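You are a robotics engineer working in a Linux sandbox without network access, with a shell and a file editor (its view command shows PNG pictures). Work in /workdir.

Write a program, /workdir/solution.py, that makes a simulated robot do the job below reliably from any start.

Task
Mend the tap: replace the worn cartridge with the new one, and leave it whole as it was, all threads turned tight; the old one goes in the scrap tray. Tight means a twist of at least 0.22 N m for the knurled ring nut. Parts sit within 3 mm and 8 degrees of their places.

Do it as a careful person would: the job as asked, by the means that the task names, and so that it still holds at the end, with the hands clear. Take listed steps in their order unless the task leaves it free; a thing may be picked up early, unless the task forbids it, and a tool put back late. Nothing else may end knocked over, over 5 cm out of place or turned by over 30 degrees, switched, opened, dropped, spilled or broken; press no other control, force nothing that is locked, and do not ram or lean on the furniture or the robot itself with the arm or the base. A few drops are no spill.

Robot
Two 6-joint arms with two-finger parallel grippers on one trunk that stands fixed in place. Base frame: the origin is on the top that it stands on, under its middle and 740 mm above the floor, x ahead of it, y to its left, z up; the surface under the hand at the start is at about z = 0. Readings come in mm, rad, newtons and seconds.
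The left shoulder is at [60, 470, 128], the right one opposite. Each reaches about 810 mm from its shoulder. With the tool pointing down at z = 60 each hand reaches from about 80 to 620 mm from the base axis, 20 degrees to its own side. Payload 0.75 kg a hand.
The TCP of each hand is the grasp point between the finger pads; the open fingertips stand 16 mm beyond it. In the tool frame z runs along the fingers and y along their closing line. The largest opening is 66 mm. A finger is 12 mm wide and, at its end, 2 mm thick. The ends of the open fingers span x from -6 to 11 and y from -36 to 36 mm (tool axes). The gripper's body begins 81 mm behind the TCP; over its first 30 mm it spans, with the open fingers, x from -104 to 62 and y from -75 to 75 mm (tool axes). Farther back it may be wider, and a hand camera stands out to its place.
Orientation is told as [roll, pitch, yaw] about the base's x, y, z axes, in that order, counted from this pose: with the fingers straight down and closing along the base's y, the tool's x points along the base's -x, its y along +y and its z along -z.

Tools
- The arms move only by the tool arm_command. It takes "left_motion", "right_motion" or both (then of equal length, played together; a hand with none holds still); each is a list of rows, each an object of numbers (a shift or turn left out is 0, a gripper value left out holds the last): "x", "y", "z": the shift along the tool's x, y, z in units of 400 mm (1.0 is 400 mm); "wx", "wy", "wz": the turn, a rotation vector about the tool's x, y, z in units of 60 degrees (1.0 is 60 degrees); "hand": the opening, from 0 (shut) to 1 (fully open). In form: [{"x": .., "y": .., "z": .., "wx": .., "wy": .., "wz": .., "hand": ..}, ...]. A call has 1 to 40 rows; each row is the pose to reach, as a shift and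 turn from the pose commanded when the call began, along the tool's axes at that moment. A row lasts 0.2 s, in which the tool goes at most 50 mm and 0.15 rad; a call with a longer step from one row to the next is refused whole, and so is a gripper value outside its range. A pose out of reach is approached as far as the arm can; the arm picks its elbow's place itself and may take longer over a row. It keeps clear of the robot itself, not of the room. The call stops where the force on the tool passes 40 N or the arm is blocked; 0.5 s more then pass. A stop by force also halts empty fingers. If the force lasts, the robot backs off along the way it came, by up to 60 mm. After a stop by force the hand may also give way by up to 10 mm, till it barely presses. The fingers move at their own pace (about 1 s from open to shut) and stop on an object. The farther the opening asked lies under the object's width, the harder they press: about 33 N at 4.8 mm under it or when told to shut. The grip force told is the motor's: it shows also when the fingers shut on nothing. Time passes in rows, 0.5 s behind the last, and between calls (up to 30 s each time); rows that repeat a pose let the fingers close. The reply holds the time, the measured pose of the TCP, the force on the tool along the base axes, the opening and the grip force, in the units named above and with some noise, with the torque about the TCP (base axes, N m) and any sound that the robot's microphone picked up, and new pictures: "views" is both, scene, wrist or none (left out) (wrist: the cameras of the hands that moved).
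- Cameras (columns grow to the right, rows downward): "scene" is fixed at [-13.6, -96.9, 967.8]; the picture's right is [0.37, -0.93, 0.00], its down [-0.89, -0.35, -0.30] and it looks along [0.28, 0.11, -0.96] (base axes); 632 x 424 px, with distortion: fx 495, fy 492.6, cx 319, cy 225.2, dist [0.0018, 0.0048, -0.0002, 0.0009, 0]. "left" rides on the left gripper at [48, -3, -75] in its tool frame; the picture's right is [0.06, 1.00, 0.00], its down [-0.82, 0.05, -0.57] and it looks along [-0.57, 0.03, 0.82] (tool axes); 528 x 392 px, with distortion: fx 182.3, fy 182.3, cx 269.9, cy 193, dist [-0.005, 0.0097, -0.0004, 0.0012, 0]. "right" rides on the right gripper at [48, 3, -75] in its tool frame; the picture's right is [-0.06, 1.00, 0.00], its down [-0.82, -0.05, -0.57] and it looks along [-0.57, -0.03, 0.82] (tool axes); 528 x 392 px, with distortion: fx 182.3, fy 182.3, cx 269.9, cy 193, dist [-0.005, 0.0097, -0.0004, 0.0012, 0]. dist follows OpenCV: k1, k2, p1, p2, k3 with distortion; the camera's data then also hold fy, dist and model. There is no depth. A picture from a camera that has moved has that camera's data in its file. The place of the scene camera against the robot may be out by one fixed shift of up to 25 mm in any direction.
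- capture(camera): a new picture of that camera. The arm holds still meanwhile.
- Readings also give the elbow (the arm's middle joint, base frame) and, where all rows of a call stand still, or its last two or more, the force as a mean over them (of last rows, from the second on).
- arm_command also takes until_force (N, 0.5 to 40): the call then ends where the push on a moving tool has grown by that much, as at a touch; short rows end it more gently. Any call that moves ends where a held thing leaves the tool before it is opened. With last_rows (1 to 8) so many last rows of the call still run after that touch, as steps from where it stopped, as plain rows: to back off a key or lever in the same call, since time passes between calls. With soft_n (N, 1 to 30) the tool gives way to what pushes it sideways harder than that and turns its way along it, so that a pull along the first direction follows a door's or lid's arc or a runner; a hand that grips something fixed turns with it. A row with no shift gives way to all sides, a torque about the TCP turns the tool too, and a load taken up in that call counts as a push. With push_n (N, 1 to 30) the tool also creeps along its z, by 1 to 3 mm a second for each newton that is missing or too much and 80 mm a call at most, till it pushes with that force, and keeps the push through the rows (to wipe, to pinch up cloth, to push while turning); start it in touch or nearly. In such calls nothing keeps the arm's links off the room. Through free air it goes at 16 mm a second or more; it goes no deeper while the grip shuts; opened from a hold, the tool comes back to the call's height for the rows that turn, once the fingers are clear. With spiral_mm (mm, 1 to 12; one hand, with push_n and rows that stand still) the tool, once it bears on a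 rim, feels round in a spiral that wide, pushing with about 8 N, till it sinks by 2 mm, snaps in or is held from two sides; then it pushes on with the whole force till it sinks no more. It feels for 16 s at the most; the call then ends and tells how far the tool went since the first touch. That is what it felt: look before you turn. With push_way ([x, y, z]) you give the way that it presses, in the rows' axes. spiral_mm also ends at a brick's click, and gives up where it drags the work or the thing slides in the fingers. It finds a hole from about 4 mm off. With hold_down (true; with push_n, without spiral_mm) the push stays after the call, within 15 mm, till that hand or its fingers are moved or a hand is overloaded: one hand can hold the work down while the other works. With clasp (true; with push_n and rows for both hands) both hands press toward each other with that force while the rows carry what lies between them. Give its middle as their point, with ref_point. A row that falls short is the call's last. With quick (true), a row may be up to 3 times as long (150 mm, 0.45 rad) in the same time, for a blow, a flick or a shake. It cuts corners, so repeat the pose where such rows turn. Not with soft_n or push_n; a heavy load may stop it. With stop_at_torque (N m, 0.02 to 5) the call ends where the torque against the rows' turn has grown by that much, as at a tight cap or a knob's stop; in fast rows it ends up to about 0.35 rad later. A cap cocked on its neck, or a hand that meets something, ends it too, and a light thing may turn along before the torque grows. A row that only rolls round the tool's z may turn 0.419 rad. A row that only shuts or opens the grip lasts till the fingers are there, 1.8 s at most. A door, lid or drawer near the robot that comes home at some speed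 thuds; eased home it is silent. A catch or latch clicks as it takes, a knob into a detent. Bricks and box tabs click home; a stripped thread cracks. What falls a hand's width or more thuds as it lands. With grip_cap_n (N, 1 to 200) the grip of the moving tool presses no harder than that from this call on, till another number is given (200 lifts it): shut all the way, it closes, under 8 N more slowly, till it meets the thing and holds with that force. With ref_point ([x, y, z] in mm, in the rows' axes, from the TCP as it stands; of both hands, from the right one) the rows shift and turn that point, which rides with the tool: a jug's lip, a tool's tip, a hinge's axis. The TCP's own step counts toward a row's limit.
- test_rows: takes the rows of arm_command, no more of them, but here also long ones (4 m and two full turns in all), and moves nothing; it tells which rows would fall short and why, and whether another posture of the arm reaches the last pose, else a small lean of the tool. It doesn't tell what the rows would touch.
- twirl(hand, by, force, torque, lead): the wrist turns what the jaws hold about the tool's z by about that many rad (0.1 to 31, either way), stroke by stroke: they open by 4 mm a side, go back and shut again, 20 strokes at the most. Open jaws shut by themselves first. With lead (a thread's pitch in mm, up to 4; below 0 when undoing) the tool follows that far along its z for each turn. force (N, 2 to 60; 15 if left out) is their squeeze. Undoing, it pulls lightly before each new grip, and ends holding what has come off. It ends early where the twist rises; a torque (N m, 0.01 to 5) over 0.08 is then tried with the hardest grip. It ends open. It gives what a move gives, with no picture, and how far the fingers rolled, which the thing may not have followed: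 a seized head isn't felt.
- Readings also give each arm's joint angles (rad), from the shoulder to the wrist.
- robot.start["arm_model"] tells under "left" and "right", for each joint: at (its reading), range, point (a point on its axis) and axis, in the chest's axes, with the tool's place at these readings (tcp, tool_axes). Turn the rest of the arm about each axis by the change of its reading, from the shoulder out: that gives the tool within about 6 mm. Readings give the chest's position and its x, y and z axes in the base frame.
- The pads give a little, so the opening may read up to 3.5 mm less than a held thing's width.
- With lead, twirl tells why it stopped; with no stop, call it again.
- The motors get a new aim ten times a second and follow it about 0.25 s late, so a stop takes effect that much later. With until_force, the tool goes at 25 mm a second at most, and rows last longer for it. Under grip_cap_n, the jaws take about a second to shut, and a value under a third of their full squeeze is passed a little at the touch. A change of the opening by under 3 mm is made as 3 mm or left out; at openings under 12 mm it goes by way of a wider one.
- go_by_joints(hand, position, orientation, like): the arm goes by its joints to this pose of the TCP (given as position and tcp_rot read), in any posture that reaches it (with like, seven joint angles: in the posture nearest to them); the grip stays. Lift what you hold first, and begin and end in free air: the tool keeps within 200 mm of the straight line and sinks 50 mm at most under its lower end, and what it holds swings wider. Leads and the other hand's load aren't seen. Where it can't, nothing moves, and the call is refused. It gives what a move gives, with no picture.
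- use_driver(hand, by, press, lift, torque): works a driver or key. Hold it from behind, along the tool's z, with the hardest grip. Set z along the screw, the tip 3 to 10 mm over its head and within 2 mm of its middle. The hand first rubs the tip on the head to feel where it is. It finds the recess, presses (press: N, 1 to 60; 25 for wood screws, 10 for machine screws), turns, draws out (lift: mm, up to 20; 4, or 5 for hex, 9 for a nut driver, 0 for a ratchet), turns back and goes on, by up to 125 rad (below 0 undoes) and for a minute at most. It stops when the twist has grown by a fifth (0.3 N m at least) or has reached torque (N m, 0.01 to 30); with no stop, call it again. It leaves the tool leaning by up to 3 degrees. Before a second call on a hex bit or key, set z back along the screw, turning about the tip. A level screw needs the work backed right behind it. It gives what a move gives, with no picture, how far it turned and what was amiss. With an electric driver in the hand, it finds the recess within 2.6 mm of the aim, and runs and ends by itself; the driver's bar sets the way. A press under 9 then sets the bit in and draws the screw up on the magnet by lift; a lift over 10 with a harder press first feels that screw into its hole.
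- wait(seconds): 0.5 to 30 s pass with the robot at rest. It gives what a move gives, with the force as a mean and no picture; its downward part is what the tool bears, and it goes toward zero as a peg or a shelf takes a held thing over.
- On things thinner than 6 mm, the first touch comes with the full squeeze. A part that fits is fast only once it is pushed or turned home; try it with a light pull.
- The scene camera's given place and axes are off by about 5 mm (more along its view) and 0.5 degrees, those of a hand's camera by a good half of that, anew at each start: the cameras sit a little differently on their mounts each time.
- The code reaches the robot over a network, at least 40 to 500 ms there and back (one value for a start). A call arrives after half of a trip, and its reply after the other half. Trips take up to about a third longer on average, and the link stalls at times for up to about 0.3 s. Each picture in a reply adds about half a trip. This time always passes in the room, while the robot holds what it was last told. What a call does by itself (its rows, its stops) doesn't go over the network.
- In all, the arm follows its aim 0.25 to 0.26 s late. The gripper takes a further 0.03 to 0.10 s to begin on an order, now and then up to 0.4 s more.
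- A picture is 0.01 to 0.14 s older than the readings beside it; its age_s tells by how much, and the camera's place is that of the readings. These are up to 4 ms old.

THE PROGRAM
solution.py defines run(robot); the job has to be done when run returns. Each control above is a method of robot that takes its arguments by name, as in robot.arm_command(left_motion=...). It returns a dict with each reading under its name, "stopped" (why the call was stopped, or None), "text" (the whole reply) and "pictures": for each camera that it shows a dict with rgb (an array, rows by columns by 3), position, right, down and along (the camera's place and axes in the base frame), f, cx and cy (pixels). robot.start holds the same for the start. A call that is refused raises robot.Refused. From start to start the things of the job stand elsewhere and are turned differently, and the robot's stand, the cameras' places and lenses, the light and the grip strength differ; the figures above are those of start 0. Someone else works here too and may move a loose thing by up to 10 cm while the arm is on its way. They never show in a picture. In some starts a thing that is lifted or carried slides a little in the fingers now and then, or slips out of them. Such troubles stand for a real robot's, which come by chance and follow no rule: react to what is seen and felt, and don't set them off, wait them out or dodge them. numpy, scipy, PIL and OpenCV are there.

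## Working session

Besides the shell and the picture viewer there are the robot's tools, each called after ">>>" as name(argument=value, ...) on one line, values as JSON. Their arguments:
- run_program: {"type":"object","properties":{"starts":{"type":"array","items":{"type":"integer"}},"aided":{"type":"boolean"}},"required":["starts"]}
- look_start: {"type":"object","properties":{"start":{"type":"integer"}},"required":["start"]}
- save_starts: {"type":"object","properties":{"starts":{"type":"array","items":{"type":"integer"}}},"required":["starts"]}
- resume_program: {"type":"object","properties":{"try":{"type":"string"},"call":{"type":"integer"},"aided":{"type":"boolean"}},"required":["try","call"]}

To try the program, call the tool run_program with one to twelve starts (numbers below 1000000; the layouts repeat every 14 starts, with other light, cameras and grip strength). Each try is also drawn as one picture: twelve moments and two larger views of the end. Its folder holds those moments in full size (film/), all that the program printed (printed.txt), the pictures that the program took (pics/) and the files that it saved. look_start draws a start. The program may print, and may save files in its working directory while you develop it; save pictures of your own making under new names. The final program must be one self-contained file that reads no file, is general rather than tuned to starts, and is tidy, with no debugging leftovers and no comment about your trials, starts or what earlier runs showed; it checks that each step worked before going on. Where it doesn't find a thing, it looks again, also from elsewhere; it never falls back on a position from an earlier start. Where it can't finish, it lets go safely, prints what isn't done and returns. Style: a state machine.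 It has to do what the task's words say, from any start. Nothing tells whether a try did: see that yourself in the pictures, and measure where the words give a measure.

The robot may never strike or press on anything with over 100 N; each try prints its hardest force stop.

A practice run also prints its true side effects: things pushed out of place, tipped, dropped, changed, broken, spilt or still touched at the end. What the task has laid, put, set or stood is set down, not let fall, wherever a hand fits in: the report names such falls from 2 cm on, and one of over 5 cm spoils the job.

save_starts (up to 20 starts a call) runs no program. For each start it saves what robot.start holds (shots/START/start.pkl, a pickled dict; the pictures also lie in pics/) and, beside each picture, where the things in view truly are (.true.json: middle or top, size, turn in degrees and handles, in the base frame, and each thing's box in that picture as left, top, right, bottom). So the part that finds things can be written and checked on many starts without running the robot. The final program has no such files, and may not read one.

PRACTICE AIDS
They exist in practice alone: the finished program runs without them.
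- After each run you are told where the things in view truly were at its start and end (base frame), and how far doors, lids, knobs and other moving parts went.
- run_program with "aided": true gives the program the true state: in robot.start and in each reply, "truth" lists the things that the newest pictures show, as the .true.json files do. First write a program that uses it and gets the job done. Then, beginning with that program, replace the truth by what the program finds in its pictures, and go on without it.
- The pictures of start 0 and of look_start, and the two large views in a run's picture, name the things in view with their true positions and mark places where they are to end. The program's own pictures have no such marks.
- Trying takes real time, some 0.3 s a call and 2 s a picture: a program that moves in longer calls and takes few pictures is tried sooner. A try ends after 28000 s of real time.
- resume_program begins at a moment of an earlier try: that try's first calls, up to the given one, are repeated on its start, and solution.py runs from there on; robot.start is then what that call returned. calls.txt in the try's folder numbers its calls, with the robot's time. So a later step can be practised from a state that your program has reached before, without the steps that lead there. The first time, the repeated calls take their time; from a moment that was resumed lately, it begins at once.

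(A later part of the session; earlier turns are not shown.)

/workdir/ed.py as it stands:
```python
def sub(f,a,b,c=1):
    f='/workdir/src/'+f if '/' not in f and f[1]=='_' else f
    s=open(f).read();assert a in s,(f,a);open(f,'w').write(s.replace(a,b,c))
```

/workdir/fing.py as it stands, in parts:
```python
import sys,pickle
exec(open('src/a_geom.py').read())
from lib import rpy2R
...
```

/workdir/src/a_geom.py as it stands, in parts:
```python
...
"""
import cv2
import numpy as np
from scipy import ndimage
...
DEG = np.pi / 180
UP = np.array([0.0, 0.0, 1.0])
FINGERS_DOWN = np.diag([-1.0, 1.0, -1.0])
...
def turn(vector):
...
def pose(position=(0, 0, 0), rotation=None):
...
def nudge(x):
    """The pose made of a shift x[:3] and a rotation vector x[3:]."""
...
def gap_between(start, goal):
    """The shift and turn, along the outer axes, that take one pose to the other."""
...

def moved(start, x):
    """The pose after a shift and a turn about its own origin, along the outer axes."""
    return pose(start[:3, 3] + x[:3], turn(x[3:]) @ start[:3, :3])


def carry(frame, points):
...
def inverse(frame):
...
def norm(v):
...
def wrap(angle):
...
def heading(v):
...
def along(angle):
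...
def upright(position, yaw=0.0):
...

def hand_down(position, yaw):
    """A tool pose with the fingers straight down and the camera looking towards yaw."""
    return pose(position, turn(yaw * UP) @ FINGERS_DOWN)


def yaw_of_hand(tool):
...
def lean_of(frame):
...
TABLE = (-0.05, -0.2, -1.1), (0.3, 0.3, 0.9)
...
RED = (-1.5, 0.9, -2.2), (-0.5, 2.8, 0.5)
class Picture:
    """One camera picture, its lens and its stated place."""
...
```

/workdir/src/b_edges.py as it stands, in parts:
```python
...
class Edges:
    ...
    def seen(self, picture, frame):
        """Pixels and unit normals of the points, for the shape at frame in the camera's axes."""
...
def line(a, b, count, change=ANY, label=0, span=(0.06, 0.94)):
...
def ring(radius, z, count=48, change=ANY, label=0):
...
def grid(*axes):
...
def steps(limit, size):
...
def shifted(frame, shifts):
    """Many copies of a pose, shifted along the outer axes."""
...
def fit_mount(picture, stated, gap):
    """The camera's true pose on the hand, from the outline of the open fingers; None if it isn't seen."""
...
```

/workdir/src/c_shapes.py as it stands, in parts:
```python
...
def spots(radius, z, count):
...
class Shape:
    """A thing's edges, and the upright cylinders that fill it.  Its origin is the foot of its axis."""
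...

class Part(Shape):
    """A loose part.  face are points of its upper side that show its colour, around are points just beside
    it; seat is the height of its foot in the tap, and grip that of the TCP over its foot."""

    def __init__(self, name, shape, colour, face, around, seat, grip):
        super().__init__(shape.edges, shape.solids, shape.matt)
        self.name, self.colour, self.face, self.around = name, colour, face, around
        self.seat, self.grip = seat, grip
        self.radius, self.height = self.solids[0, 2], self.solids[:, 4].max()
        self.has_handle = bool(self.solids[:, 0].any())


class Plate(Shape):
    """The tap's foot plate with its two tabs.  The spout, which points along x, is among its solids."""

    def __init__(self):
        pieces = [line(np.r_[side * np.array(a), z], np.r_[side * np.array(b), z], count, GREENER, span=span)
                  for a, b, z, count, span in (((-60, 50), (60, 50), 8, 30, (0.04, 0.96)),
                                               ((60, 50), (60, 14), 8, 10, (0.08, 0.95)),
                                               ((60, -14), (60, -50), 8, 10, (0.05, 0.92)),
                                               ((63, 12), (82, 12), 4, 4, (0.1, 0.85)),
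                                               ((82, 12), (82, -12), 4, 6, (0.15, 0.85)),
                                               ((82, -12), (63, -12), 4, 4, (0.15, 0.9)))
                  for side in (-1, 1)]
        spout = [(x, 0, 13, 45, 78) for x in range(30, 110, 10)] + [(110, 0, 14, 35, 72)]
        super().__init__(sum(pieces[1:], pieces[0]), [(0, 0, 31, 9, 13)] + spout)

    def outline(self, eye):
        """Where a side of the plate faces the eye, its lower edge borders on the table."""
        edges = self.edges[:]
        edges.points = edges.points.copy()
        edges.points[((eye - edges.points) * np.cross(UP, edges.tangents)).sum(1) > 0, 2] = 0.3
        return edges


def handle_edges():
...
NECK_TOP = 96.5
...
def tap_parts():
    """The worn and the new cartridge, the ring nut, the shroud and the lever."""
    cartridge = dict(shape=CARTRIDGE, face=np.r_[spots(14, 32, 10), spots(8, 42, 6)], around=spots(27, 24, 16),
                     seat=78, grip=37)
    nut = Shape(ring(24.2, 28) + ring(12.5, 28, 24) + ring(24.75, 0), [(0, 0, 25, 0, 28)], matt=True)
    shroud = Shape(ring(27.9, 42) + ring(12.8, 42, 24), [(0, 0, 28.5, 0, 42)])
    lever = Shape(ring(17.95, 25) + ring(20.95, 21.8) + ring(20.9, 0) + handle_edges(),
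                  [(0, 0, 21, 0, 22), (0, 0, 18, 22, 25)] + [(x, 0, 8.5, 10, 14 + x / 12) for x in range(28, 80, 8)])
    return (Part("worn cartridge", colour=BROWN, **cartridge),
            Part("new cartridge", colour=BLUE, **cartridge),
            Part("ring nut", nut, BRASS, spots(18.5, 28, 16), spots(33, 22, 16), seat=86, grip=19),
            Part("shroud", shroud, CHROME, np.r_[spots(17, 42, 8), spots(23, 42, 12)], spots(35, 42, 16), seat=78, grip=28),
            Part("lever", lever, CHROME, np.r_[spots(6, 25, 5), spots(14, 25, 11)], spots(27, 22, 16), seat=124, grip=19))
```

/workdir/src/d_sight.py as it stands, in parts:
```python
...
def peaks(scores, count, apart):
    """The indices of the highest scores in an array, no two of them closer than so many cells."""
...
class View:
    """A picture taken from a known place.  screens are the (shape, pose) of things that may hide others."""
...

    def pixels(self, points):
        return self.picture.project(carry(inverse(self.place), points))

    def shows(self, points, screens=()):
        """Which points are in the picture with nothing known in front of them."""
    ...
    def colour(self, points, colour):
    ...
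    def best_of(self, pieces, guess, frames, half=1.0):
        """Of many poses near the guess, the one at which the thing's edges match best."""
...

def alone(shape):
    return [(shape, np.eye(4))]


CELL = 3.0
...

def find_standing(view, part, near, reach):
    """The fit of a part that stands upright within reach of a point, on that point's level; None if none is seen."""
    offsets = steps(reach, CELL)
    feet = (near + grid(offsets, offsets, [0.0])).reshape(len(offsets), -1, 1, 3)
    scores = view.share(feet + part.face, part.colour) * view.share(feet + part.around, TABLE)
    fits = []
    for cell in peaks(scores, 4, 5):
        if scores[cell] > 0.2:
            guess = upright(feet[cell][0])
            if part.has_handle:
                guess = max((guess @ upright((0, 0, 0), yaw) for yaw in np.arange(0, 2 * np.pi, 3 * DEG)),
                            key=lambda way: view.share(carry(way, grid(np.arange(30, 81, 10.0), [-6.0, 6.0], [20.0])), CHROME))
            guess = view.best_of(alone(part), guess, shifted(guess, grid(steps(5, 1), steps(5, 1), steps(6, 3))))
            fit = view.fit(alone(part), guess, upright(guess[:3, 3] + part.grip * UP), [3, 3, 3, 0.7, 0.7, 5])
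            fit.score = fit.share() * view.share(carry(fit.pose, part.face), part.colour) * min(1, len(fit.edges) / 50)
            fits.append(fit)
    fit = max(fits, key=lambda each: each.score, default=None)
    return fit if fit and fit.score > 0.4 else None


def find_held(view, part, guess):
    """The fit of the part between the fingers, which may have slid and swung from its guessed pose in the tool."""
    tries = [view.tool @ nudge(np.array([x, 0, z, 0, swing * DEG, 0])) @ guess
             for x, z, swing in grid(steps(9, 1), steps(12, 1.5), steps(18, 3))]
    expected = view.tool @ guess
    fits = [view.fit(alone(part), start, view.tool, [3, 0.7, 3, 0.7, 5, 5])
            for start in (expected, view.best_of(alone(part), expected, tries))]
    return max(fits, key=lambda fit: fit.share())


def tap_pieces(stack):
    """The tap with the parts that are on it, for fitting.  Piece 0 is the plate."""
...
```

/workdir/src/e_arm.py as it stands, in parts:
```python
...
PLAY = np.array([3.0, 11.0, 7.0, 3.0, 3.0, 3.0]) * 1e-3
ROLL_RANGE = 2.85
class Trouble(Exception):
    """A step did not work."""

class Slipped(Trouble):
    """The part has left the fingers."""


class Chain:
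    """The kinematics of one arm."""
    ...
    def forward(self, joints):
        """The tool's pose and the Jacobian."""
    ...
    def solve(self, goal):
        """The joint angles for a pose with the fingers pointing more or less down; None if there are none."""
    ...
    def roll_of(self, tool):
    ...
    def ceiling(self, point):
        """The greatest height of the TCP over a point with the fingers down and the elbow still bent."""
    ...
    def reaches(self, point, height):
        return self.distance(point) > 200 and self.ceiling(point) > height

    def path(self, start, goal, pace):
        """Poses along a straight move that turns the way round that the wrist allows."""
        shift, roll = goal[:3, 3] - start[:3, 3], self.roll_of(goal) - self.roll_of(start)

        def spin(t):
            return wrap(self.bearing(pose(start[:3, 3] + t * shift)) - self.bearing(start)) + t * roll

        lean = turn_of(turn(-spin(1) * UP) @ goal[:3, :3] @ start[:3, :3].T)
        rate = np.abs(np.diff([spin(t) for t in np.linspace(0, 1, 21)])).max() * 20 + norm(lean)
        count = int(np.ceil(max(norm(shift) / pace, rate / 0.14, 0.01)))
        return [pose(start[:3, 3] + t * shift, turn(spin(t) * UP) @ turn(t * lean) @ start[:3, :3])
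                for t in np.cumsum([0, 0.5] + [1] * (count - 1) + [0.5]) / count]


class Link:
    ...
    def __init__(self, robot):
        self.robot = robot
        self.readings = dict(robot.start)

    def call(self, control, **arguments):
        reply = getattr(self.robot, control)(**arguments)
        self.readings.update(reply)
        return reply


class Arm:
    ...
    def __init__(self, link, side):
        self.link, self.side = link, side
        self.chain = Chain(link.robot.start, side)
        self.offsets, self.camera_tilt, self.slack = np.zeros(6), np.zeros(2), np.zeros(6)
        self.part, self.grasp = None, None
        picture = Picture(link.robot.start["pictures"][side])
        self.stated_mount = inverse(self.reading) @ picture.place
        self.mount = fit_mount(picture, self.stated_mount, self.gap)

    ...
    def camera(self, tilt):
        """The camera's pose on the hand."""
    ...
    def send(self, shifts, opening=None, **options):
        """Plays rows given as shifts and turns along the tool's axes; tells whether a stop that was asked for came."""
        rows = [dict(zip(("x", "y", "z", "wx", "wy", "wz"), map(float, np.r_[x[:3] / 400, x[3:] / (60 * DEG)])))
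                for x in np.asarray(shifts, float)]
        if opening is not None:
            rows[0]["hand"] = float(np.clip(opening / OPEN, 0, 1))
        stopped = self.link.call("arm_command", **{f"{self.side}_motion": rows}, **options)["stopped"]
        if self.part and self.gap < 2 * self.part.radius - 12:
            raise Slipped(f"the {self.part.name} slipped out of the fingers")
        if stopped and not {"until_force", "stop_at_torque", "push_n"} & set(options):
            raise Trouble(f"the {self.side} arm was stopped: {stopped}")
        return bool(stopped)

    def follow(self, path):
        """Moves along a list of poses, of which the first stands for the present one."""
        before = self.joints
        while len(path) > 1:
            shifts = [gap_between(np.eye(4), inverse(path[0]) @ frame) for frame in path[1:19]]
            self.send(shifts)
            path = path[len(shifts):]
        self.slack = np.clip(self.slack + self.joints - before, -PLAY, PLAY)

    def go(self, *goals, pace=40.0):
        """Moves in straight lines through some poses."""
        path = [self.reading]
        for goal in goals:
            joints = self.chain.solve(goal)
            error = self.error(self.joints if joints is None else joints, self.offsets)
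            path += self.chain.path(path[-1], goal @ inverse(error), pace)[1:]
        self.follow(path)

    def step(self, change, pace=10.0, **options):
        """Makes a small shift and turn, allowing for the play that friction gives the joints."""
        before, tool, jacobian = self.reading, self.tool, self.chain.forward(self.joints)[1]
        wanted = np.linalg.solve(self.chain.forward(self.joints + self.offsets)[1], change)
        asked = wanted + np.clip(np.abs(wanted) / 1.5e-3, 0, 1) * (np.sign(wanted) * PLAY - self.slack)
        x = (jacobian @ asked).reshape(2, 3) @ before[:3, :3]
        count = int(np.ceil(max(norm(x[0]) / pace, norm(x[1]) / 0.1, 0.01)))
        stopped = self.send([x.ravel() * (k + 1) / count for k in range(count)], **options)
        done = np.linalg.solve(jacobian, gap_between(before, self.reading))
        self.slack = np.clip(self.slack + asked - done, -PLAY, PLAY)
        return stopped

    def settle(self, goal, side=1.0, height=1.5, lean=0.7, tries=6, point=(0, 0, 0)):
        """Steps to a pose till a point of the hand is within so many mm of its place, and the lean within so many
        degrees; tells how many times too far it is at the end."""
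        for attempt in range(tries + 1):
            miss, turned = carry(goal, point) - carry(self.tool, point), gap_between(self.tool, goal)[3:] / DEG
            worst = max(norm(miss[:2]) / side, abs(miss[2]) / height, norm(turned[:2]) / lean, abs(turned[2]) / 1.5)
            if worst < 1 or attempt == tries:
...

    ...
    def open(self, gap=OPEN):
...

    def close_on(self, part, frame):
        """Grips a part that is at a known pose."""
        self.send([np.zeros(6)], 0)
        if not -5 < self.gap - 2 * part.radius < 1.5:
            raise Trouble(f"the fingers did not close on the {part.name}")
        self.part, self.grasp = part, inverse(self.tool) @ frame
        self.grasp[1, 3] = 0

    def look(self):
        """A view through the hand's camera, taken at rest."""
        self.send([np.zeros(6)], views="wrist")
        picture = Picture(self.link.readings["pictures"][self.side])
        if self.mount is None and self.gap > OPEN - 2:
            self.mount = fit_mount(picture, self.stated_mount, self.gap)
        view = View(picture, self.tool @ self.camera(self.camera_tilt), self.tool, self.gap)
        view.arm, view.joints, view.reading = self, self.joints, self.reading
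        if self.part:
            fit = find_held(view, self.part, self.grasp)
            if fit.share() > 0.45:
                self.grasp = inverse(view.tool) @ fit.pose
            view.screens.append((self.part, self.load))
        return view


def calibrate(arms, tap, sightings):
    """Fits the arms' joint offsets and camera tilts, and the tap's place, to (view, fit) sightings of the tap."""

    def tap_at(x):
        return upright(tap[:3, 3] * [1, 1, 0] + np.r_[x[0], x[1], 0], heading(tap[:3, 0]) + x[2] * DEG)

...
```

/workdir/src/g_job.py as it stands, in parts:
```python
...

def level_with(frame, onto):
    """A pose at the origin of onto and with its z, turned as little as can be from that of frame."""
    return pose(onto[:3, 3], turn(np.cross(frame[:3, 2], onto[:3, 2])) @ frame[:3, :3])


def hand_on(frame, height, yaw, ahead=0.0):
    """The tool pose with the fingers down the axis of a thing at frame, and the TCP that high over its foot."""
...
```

```bash
cd /workdir; python3 - <<'E'
from ed import sub
# ---- shapes
s=open('src/c_shapes.py').read()
i=s.index('class Part(Shape)');j=s.index('class Plate')
s=s[:i]+'''class Part(Shape):
    """A loose part.  face are points of its upper side that show its colour, around are points just beside it.
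    On the tap its foot is guided from the height entry down to its seat; grip is the TCP's height over its foot."""

    def __init__(self, name, shape, colour, face, around, entry, seat, grip):
        super().__init__(shape.edges, shape.solids, shape.matt)
        self.name, self.colour, self.face, self.around = name, colour, face, around
        self.entry, self.seat, self.grip = entry, seat, grip
        self.radius, self.height = self.solids[0, 2], self.solids[:, 4].max()
        self.middle = self.solids[0, 4] / 2 * UP
        self.has_handle = bool(self.solids[:, 0].any())
        self.shell = np.concatenate([spots(radius, z, 16 if radius > 10 else 4) + (x, y, 0)
                                     for x, y, radius, *ends in self.solids for z in ends])

    def resting(self, rotation):
        """The pose in which the part, turned like this, rests on the table with its middle over the origin."""
        x, y, _ = rotation @ self.middle
        return pose((-x, -y, -(self.shell @ rotation[2]).min()), rotation)

    def rests(self):
        """The ways in which the part can lie on the table, upright first, each with the yaws that tell it apart."""
        every = np.arange(0, 2 * np.pi, 6 * DEG)
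        standing = [np.eye(3)] + [turn((np.pi, 0, 0))] * bool(self.height < 2 * self.radius)
        lying = [turn((side * np.pi / 2, 0, 0)) @ turn(-side * 8 * DEG * UP) for side in (1, -1)[:1 + self.has_handle]]
        return ([(self.resting(rotation), every if self.has_handle else [0.0]) for rotation in standing]
                + [(self.resting(rotation), every) for rotation in lying])


'''+s[j:]
open('src/c_shapes.py','w').write(s)
sub('c_shapes.py',"                     seat=78, grip=37)","                     entry=NECK_TOP, seat=78, grip=37)")
sub('c_shapes.py',"ring(24.75, 0), [","ring(24.75, 0) + ring(21, 0), [")
sub('c_shapes.py',"ring(12.8, 42, 24), [","ring(12.8, 42, 24) + ring(26.2, 0), [")
sub('c_shapes.py',"ring(20.9, 0) + handle_edges()","ring(20.9, 0) + ring(5.5, 0, 16) + handle_edges()")
sub('c_shapes.py',"spots(33, 22, 16), seat=86, grip=19)","spots(33, 22, 16), entry=NECK_TOP, seat=86, grip=19)")
sub('c_shapes.py',"spots(35, 42, 16), seat=78, grip=28)","spots(35, 42, 16),\n                 entry=114, seat=78, grip=28)")
sub('c_shapes.py',"spots(27, 22, 16), seat=124, grip=19)","spots(27, 22, 16),\n                 entry=140, seat=124, grip=19)")
# ---- sight
sub('d_sight.py','''    def pixels(self, points):
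''','''    def without(self, *shapes):
        """The same view, in which these shapes are not taken to hide anything."""
        view = copy.copy(self)
        view.screens = [screen for screen in self.screens if screen[0] not in shapes]
        return view

    def pixels(self, points):
''')
sub('a_geom.py','import cv2\n','import copy\n\nimport cv2\n')
s=open('src/d_sight.py').read()
i=s.index('def find_standing');j=s.index('def find_held')
s=s[:i]+'''def likely_places(view, part, near, reach):
    """Points of the table, within reach of a given one, where something of the part's colour and size stands."""
    offsets = steps(reach, CELL)
    feet = (near * [1, 1, 0] + grid(offsets, offsets, [0.0])).reshape(len(offsets), -1, 1, 3)
    hopeful = view.colour(feet + part.face[::3], part.colour).mean(-1) > 0.15
    hopeful[hopeful] = np.maximum(*(view.colour(feet[hopeful] + part.around[::2], each) for each in (TABLE, RED))).mean(-1) > 0.2
    scores = np.zeros(hopeful.shape)
    if hopeful.any():
        ground = sum(view.share(feet[hopeful] + part.around, each) for each in (TABLE, RED))
        scores[hopeful] = view.share(feet[hopeful] + part.face, part.colour) * ground
    return [feet[cell][0] for cell in peaks(scores, 4, 5) if scores[cell] > 0.15]


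def fit_resting(view, part, place, rest, yaws):
    """The fit of a part that lies about at a place, in a given way."""
    shifts = grid(steps(10, 2), steps(10, 2), [0.0])
    guess = view.best_of_each(alone(part), [upright(place, yaw) @ rest for yaw in yaws], shifts)
    guess = view.best_of(alone(part), guess, shifted(guess, grid(steps(4, 1), steps(4, 1), steps(6, 3))))
    fit = view.fit(alone(part), guess, upright(carry(guess, part.middle)), [3, 3, 3, 0.7, 0.7, 5])
    fit.score = fit.share() * min(1, len(fit.edges) / 50) * min(1, 1.5 * view.share(carry(fit.pose, part.face), part.colour))
    return fit


def find_part(view, part, near, reach, tumbled=False):
    """The fit of a part on the table within reach of a point, upright unless it has tumbled; None if none is seen."""
    view = view.without(part)
    fits = [fit_resting(view, part, place, rest, yaws) for place in likely_places(view, part, near, reach)
            for rest, yaws in part.rests()[:None if tumbled else 1]]
    fit = max(fits, key=lambda each: each.score, default=None)
    return fit if fit and fit.score > 0.45 else None


'''+s[j:]
open('src/d_sight.py','w').write(s)
sub('d_sight.py','''

def alone(shape):''','''
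    def best_of_each(self, pieces, guesses, shifts):
        """Of some guesses, each tried with many shifts, the pose at which the thing's edges match best."""
        best, most = guesses[0], 0.0
        for guess in guesses:
            edges, frames = self.edges(pieces, guess), shifted(guess, shifts)
            if len(edges) >= 8:
                values = merits(self.picture, edges, inverse(self.place) @ frames, 1.5)
                if values.max() > most:
                    best, most = frames[values.argmax()], values.max()
        return best


def alone(shape):''')
sub('d_sight.py','''    tries = [view.tool @ nudge''','''    view = view.without(part)
    tries = [view.tool @ nudge''')
# ---- arm
s=open('src/e_arm.py').read()
sub('e_arm.py','''        return self.distance(point) > 200 and self.ceiling(point) > height
''','''        return self.distance(point) > 140 and self.ceiling(point) > height

    def allows(self, tool):
        """Whether the arm can stand at a pose with the wrist bent and no joint near the end of its range."""
        joints = self.solve(tool)
        return joints is not None and joints[4] > 0.4 and np.abs(joints[:, None] - self.limits).min() > 0.15 and \\
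            bool(np.all((joints > self.limits[:, 0]) & (joints < self.limits[:, 1])))
''')
sub('e_arm.py','''class Slipped(Trouble):
    """The part has left the fingers."""


''','')
sub('e_arm.py',"rate / 0.14","rate / 0.125")
sub('e_arm.py',"        self.part, self.grasp = None, None\n","        self.part, self.grasp, self.width = None, None, 0.0\n        self.measured = False\n")
sub('e_arm.py','''        self.readings = dict(robot.start)
''','''        self.readings = dict(robot.start)
        self.heard = ""
''')
sub('e_arm.py','''        self.readings.update(reply)
''','''        self.readings.update(reply)
        self.heard += " ".join(line for line in reply.get("text", "").splitlines() if line.startswith("heard"))
''')
s=open('src/e_arm.py').read()
i=s.index('        stopped = self.link.call("arm_command"');j=s.index('    def settle')
s=s[:i]+'''        stopped = self.link.call("arm_command", **{f"{self.side}_motion": rows}, **options)["stopped"]
        if stopped:
            self.slack = np.zeros(6)
        if self.part and (self.gap < self.width - 7 or "left the tool" in (stopped or "")):
            raise Trouble(f"the {self.part.name} slipped in the fingers")
        if stopped and ("limit" in stopped or not {"until_force", "stop_at_torque", "push_n"} & set(options)):
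            raise Trouble(f"the {self.side} arm {stopped}")
        return bool(stopped)

    def follow(self, path):
        """Moves along a list of poses from the present one, leading each joint by the play that friction gives it."""
        joints, slack = self.joints, self.slack
        jacobian = self.chain.forward(joints)[1]
        aims = [moved(path[0], jacobian @ slack)]
        for before, frame in zip(path, path[1:]):
            change = np.linalg.lstsq(jacobian, gap_between(before, frame), rcond=None)[0]
            joints, slack = joints + change, np.clip(slack + 2 * change, -PLAY, PLAY)
            jacobian = self.chain.forward(joints)[1]
            stride = gap_between(aims[-1], moved(frame, jacobian @ slack))
            count = int(max(norm(stride[:3]) / 49, norm(stride[3:]) / 0.147)) + 1
            aims += [moved(aims[-1], stride * (k + 1) / count) for k in range(count)]
        while len(aims) > 1:
            shifts = [gap_between(np.eye(4), inverse(aims[0]) @ aim) for aim in aims[1:19]]
            self.send(shifts)
            aims = aims[len(shifts):]
        self.slack = slack

    def go(self, *goals, pace=40.0):
        """Moves in straight lines through some poses."""
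        path = [self.reading]
        for goal in goals:
            joints = self.chain.solve(goal)
            error = self.error(self.joints if joints is None else joints, self.offsets)
            path += self.chain.path(path[-1], goal @ inverse(error), pace)[1:]
        self.follow(path)

    def step(self, change, pace=10.0, **options):
        """Makes a small shift and turn, allowing for the play of the joints."""
        before, jacobian = self.reading, self.chain.forward(self.joints)[1]
        wanted = np.linalg.solve(self.chain.forward(self.joints + self.offsets)[1], change)
        asked = wanted + np.clip(np.abs(wanted) / 1.5e-3, 0, 1) * (np.sign(wanted) * PLAY - self.slack)
        x = (jacobian @ asked).reshape(2, 3) @ before[:3, :3]
        count = int(np.clip(np.ceil(max(norm(x[0]) / pace, norm(x[1]) / 0.1)), 1, 40))
        if self.send([x.ravel() * (k + 1) / count for k in range(count)], **options):
            return True
        done = np.linalg.solve(jacobian, gap_between(before, self.reading))
        self.slack = np.clip(self.slack + asked - done, -PLAY, PLAY)
        return False

'''+s[j:]
i=s.index('    def close_on');j=s.index('def calibrate')
s=s[:i]+'''    def close_on(self, part, frame):
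        """Grips a part that is at a known pose."""
        grasp = inverse(self.tool) @ frame
        width = part.height if abs(grasp[1, 2]) > 0.7 else 2 * part.radius
        self.send([np.zeros(6)], 0)
        if not -5 < self.gap - width < 1.5:
            raise Trouble(f"the fingers did not close on the {part.name}")
        self.part, self.grasp, self.width = part, inverse(self.tool) @ frame, self.gap
        self.grasp[1, 3] -= carry(self.grasp, part.middle)[1]

    def look(self, screens=()):
        """A view through the hand's camera, taken at rest.  It shows anew how the part sits in the fingers."""
        self.send([np.zeros(6)], views="wrist")
        picture = Picture(self.link.readings["pictures"][self.side])
        if self.mount is None and self.gap > OPEN - 2:
            self.mount = fit_mount(picture, self.stated_mount, self.gap)
        view = View(picture, self.tool @ self.camera(self.camera_tilt), self.tool, self.gap)
        view.arm, view.joints, view.reading, view.screens = self, self.joints, self.reading, list(screens)
        if self.part:
            fit = find_held(view, self.part, self.grasp)
            view.shows_load = fit.share() > 0.45
            if view.shows_load:
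                self.grasp = inverse(view.tool) @ fit.pose
            view.screens.append((self.part, self.load))
        return view


'''+s[j:]
open('src/e_arm.py','w').write(s)
E
cat > src/f_bench.py <<'E'


# ---------------------------------------------------------------- the bench

def hand_points(gap=OPEN):
    """Points on the outside of the fingers and the gripper's body, in the tool frame."""
    points = [(x, y, -81) for x in (-104, -62, -20, 20, 62) for y in (-75, -38, 0, 38, 75)]
    points += [(62, 0, -65), (35, 0, -65)] + [(x, y, -200) for x in (-50, 50) for y in (-50, 50)]
    for up in (0, 12, 25, 40, 60, 80):
        points += [(x, side * y, 16 - up) for side in (-1, 1) for x in (-6 - 0.15 * up, 11 + 0.25 * up)
                   for y in (gap / 2, gap / 2 + 3 + 0.4 * up)]
    return np.array(points, float)


def clears_table(tool, level=0.0):
    """Whether the hand keeps off the table; the farther from the TCP, the less surely its place is known."""
    points = hand_points()
    return bool(np.all(carry(tool, points)[:, 2] - level > 0.08 * np.linalg.norm(points - 16 * UP, axis=1) - 1.5))


def posts_of(shape, frame):
    """Upright posts (x, y, radius, top) that cover a shape."""
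    x, y, radius, bottom, top = shape.solids.T
    middles, half = carry(frame, np.c_[x, y, (bottom + top) / 2]), (top - bottom) / 2
    sine, cosine = np.sin(lean_of(frame)), np.cos(lean_of(frame))
    return np.c_[middles[:, :2], np.hypot(radius, half * sine), middles[:, 2] + half * cosine + radius * sine]


def beside(points, posts):
    """How far each point lies to the side of each post."""
    return np.linalg.norm(points[..., None, :2] - posts[:, :2], axis=-1) - posts[:, 2]


def clearance(points, posts):
    """The least distance between some points and some posts; over all but the leading axes of the points."""
    return np.maximum(beside(points, posts), points[..., None, 2] - posts[:, 3]).min((-1, -2))


def hand_on(frame, height, yaw, ahead=0.0):
    """The tool pose with the fingers down the axis of a thing at frame, and the TCP that high over its foot."""
    return frame @ hand_down(height * UP, yaw - heading(frame[:3, 0])) @ pose((-ahead, 0, 0))


def backed(tool, distance):
    return tool @ pose(-distance * UP)


def knees(heights):
    """A few indices such that straight lines between them keep over the heights, and close to them."""
    kept = [0]
    while kept[-1] < len(heights) - 1:
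        first = kept[-1]
        for last in range(len(heights) - 1, first, -1):
            over = np.linspace(heights[first], heights[last], last - first + 1) - heights[first:last + 1]
            if over.min() > -2 and over.max() < 25:
                break
        kept.append(last)
    return kept


TRAY = Shape(None, [(x, y, 12, 0, 30) for x in np.linspace(-57, 57, 7) for y in np.linspace(-47, 47, 6)
                    if abs(x) > 50 or abs(y) > 40])
FOOT = Shape(None, [(x, y, 25, 0, 8) for x in (-60, -38, 0, 38, 60) for y in (-28, 0, 28) if abs(x) < 50 or y == 0])


class Bench:
    """What is known of the things on the table, and where that leaves room for a hand."""

    def __init__(self, arms):
        self.worn, self.new, self.nut, self.shroud, self.lever = tap_parts()
        self.stack = [self.worn, self.nut, self.shroud, self.lever]
        self.tap, self.tray, self.loose, self.views = None, None, {}, []
        self.fixtures = [(0, 0, 55, 50), (-10, 0, 30, 900)]
        for arm in arms:
            self.fixtures += [(*arm.chain.shoulder[:2], 120, 35), (*arm.chain.shoulder[:2], 62, 190)]

    def seat(self, part, rise=0.0):
        return self.tap @ pose((part.seat + rise) * UP)

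    def top(self):
        return max([NECK_TOP] + [part.seat + part.height for part in self.stack])

    def in_tray(self, point):
        return self.tray is not None and bool(np.all(np.abs(carry(inverse(self.tray), point)) < (58, 48, 40)))

    def things(self):
        """The (shape, pose) of the tap's pieces and the loose parts."""
        pieces = [] if self.tap is None else [(shape, self.tap @ at) for shape, at in tap_pieces(self.stack)]
        return pieces + list(self.loose.items())

    def posts(self, but=None):
        things = self.things() + [(FOOT, self.tap), (TRAY, self.tray)]
        return np.vstack([self.fixtures] + [posts_of(shape, frame) for shape, frame in things
                                            if shape is not but and frame is not None])

    def rooms(self, tools, points, but=None):
        """How much room points that ride with the tool have at each of some poses."""
        posts = self.posts(but)
        return np.array([clearance(carry(tool, points), posts) for tool in tools])

    def bare(self, points):
        """Which points were bare table when they were last seen."""
        out = np.zeros(points.shape[:-1], bool)
        for view in self.views:
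            out = np.where(view.shows(points), view.colour(points, TABLE) > 0.4, out)
        return out

    def route(self, arm, goal):
        """Poses that take the hand over the things in between to a goal.  What it holds is kept low."""
        start, posts, points = arm.tool, self.posts(), hand_points(arm.gap)
        margin = 12 if arm.part else 16
        if arm.part:
            points = np.r_[points, carry(arm.grasp, arm.part.shell)]
        for end in (start, goal):
            room = np.maximum(beside(carry(end, points), posts), carry(end, points)[:, 2:] - posts[:, 3]).min(0)
            posts[:, 2] -= np.where(posts[:, 3] > 160, np.maximum(margin + 1 - room, 0), 0)
        floor = 0 if arm.part else min(start[2, 3], goal[2, 3])

        def leg(first, last):
            frames = np.array(arm.chain.path(first, last, 8))
            frames[:, 2, 3] = 0
            needs = []
            for frame in frames:
                placed = carry(frame, points)
                tops = np.where(beside(placed, posts) < margin, posts[:, 3], 4).max(1)
                needs.append(max(floor, (tops + margin - placed[:, 2]).max()))
            frames[:, 2, 3] = ndimage.maximum_filter1d(needs, 3)
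            if any(frame[2, 3] > max(min(arm.chain.ceiling(frame[:3, 3]), 340), start[2, 3], goal[2, 3]) for frame in frames):
                return None
            return list(frames[knees(frames[:, 2, 3])])

        def ways():
            yield [start, goal]
            for distance, share, way in grid([70, 140], [0.5, 0, 1], np.arange(8) * np.pi / 4):
                via = start[:3, 3] + share * (goal[:3, 3] - start[:3, 3]) + distance * along(way)
                if arm.chain.reaches(via, 200) and via[0] > 100:
                    bearing = heading(via - arm.chain.shoulder)
                    yield [start] + [hand_down(via, bearing + arm.chain.roll_of(end)) for end in (start, goal)] + [goal]

        for way in ways():
            stops = []
            for first, last in zip(way, way[1:]):
                more = leg(first, last)
                if more is None:
                    break
                stops += more
            else:
                stops = [start] + stops + [goal]
                if not arm.part:
                    stops[1][2, 3], stops[-2][2, 3] = max(stops[1][2, 3], start[2, 3]), max(stops[-2][2, 3], goal[2, 3])
                return [stop for before, stop in zip(stops, stops[1:]) if apart(before, stop) > 1]
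        raise Trouble("there is no free way for the hand")

    def best_pose(self, arm, tools, merits, points, but=None, least=3.0):
        """Of some tool poses, the one that the arm can take with the most merit and room; None if there is none."""
        rooms = self.rooms(tools, points, but)
        for k in np.argsort(-np.asarray(merits) - np.minimum(rooms, 22)):
            roll = ROLL_RANGE - 0.1 - 0.7 * lean_of(tools[k])
            if rooms[k] > least and abs(arm.chain.roll_of(tools[k])) < roll and arm.chain.allows(tools[k]):
                return tools[k]
        return None

    def grip(self, arm, part, frame):
        """The tool pose for taking a part off the table.  One that doesn't stand upright is taken with a
        leaning hand, so that leaning the other way will turn it up."""
        axis, handle, present = frame[:3, 2], heading(frame[:3, 0]), yaw_of_hand(arm.tool)
        yaws, leans = present + steps(np.pi, 10 * DEG), np.arange(-48, 41, 8) * DEG
        if axis[2] > 0.7:
            askew = steps(30, 10) * DEG
            yaws = np.r_[handle + askew, handle + np.pi + askew] if part.has_handle else yaws
            tools = [hand_on(frame, part.grip, yaw, 0 if part is self.nut else 1.5) for yaw in yaws]
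            merits = -15 * np.abs(wrap(yaws - handle)) if part.has_handle else -2 * np.abs(wrap(yaws - present))
        else:
            if axis[2] > -0.7:
                yaws = heading(axis) + np.array([0, np.pi]) + part.has_handle * np.pi / 2
                leans = [0.0] if part.has_handle or part is self.worn else leans
            elif part.has_handle:
                yaws = handle + np.array([38, -38, 142, -142]) * DEG
            centre = carry(frame, part.middle)
            centre[2] = max(centre[2], carry(frame, part.shell)[:, 2].min() + 17)
            tools = [hand_down(centre, yaw) @ nudge(np.r_[0, 0, 0, 0, lean, 0]) @ pose((-2.5, 0, -7))
                     for yaw in yaws for lean in leans]
            tools = [tool for tool in tools if clears_table(tool)
                     and not (part.has_handle and axis[2] < -0.7 and tool[:3, 2] @ frame[:3, 0] > 0.05)]
            merits = [-max(np.arccos(-tool[:3, 2] @ axis) / DEG, 55) - 2 * abs(wrap(yaw_of_hand(tool) - present))
                      for tool in tools]
        tool = self.best_pose(arm, tools, merits, hand_points(), part, -3.0)
        if tool is None:
            raise Trouble(f"the hand can't get at the {part.name}")
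        return tool

    def placing(self, arm, spot):
        """The tool pose at which the part in the hand touches a spot, as nearly upright as the hand can lean
        it; None if there is no room."""
        part, way = arm.part, np.cross(arm.grasp[:3, 2], -UP)
        crooked = np.arccos(np.clip(-arm.grasp[2, 2], -1, 1))
        keep = crooked > (60 if part is self.worn else 165) * DEG
        for lean in np.linspace(0 if keep else min(crooked, 56 * DEG), 0, 15):
            rotation = FINGERS_DOWN @ turn(way / (norm(way) + 1e-9) * lean)
            tool = part.resting(rotation @ arm.grasp[:3, :3]) @ inverse(arm.grasp)
            if lean < 8 * DEG or clears_table(tool):
                break
        yaws = yaw_of_hand(arm.tool) + steps(np.pi, 15 * DEG)
        tools = [upright(spot, yaw) @ tool for yaw in yaws]
        merits = -4 * np.abs(wrap(yaws - yaw_of_hand(arm.tool)))
        if part.has_handle:
            merits -= [15 * abs(wrap(heading((each @ arm.grasp)[:3, 0]) - heading(self.tap[:3, 0]))) for each in tools]
        points = np.r_[hand_points(arm.gap + 16), carry(arm.grasp, part.shell)]
        return self.best_pose(arm, tools, merits, points, least=0.0 if self.in_tray(spot) else 18.0)

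    def free_spots(self, arms, near):
        """Bare places with room round them that each of these arms reaches, the best first."""
        cells = grid(np.arange(40, 520, 15.0), np.arange(-500, 501, 15.0), [0.0])
        cells = cells[[all(arm.chain.reaches(cell, 170) and arm.chain.distance(cell) > 220 for arm in arms) for cell in cells]]
        posts = self.posts()
        rooms, headrooms = (beside(cells, some).min(1) for some in (posts, posts[posts[:, 3] > 110]))
        costs = np.linalg.norm((cells - near)[:, :2], axis=1) - 2.5 * np.minimum(rooms, 80) - np.minimum(headrooms, 130)
        cells = cells[[k for k in np.argsort(costs) if rooms[k] > 42 and not self.in_tray(cells[k])][:200]]
        return cells[self.bare(cells[:, None] + np.concatenate([spots(r, 0, 10) for r in (12, 30, 48)])).mean(1) > 0.95]
E
python3 - <<'E'
import sys;sys.path.insert(0,'/workdir')
from ed import sub
sub('a_geom.py','''def moved(start, x):''','''def apart(one, other):
    """How far two poses are from each other, a turn of one degree counting as one mm."""
    return norm(gap_between(one, other) / np.repeat([1, DEG], 3))


def moved(start, x):''')
sub('a_geom.py','''def hand_down(position, yaw):''','''def level_with(frame, onto):
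    """A pose at the origin of onto and with its z, turned as little as can be from that of frame."""
    return pose(onto[:3, 3], turn(np.cross(frame[:3, 2], onto[:3, 2])) @ frame[:3, :3])


def hand_down(position, yaw):''')
E
```

```text
(no output)
```

```bash
cd /workdir; ls -la . src; wc -l src/*.py tail.py; cat build.sh
```

```text
.:
total 228
drwxr-xr-x  9 agent agent  4096 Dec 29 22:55 .
drwxr-xr-x 22 root  root   4096 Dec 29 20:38 ..
drwxr-xr-x  2 agent agent  4096 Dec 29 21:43 __pycache__
-rw-r--r--  1 agent agent   550 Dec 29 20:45 an1.py
-rw-r--r--  1 agent agent   680 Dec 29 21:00 an2.py
-rw-r--r--  1 agent agent   443 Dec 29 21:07 an3.py
-rw-r--r--  1 agent agent  1038 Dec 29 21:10 an4.py
-rw-r--r--  1 agent agent  1994 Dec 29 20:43 ba0.py
-rw-r--r--  1 agent agent  7278 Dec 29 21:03 ba1.pkl
-rw-r--r--  1 agent agent  1581 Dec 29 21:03 ba1.py
-rw-r--r--  1 agent agent  1768 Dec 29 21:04 ba2.py
-rw-r--r--  1 agent agent  3867 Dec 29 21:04 ba3.py
-rw-r--r--  1 agent agent  4208 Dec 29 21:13 ba4.py
-rwxr-xr-x  1 agent agent   156 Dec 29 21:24 build.sh
-rw-r--r--  1 agent agent 65512 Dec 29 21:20 cal_all.pkl
-rw-r--r--  1 agent agent   931 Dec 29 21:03 dev.py
-rw-r--r--  1 agent agent   158 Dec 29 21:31 ed.py
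-rw-r--r--  1 agent agent  3481 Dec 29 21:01 fing.py
-rw-r--r--  1 agent agent  4411 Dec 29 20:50 lib.py
-rw-r--r--  1 agent agent   885 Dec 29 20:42 mont.py
drwxr-xr-x  2 agent agent  4096 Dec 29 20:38 pics
-rw-r--r--  1 agent agent   456 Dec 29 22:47 redo.py
-rw-r--r--  1 agent agent  1063 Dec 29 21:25 replay.py
drwxr-xr-x 31 agent agent  4096 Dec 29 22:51 runs
drwxr-xr-x 76 agent agent  4096 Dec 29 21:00 shots
-rw-r--r--  1 agent agent  3999 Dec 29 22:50 solution.py
drwxr-xr-x  2 agent agent  4096 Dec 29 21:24 src
drwxr-xr-x  3 agent agent  4096 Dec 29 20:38 start0
-rw-r--r--  1 agent agent   388 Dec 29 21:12 t1.py
-rw-r--r--  1 agent agent  1552 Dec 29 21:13 t2.py
-rw-r--r--  1 agent agent   875 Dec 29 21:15 t3.py
-rw-r--r--  1 agent agent  1111 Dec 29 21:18 t4.py
-rw-r--r--  1 agent agent   791 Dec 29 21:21 t5.py
-rw-r--r--  1 agent agent   302 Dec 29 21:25 t6.py
-rw-r--r--  1 agent agent   867 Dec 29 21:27 t7.py
-rw-r--r--  1 agent agent   601 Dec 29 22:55 t8.py
-rw-r--r--  1 agent agent  3884 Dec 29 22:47 tail.py
-rwxr-xr-x  1 agent agent   157 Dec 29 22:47 tl.sh
drwxr-xr-x  2 agent agent  4096 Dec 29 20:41 v

src:
total 96
drwxr-xr-x 2 agent agent  4096 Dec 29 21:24 .
drwxr-xr-x 9 agent agent  4096 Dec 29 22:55 ..
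-rw-r--r-- 1 agent agent  6540 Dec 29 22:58 a_geom.py
-rw-r--r-- 1 agent agent  9207 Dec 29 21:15 b_edges.py
-rw-r--r-- 1 agent agent  5823 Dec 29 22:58 c_shapes.py
-rw-r--r-- 1 agent agent 10052 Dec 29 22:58 d_sight.py
-rw-r--r-- 1 agent agent 13538 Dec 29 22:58 e_arm.py
-rw-r--r-- 1 agent agent 11641 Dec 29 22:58 f_bench.py
-rw-r--r-- 1 agent agent 17797 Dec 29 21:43 g_job.py
  178 src/a_geom.py
  199 src/b_edges.py
  103 src/c_shapes.py
  189 src/d_sight.py
  284 src/e_arm.py
  219 src/f_bench.py
  380 src/g_job.py
   58 tail.py
 1610 total
#!/bin/bash
cd /workdir
if [ "$1" = final ]; then cat src/*.py > solution.py; else cat src/*.py tail.py > solution.py; fi
python3 -m py_compile solution.py
```

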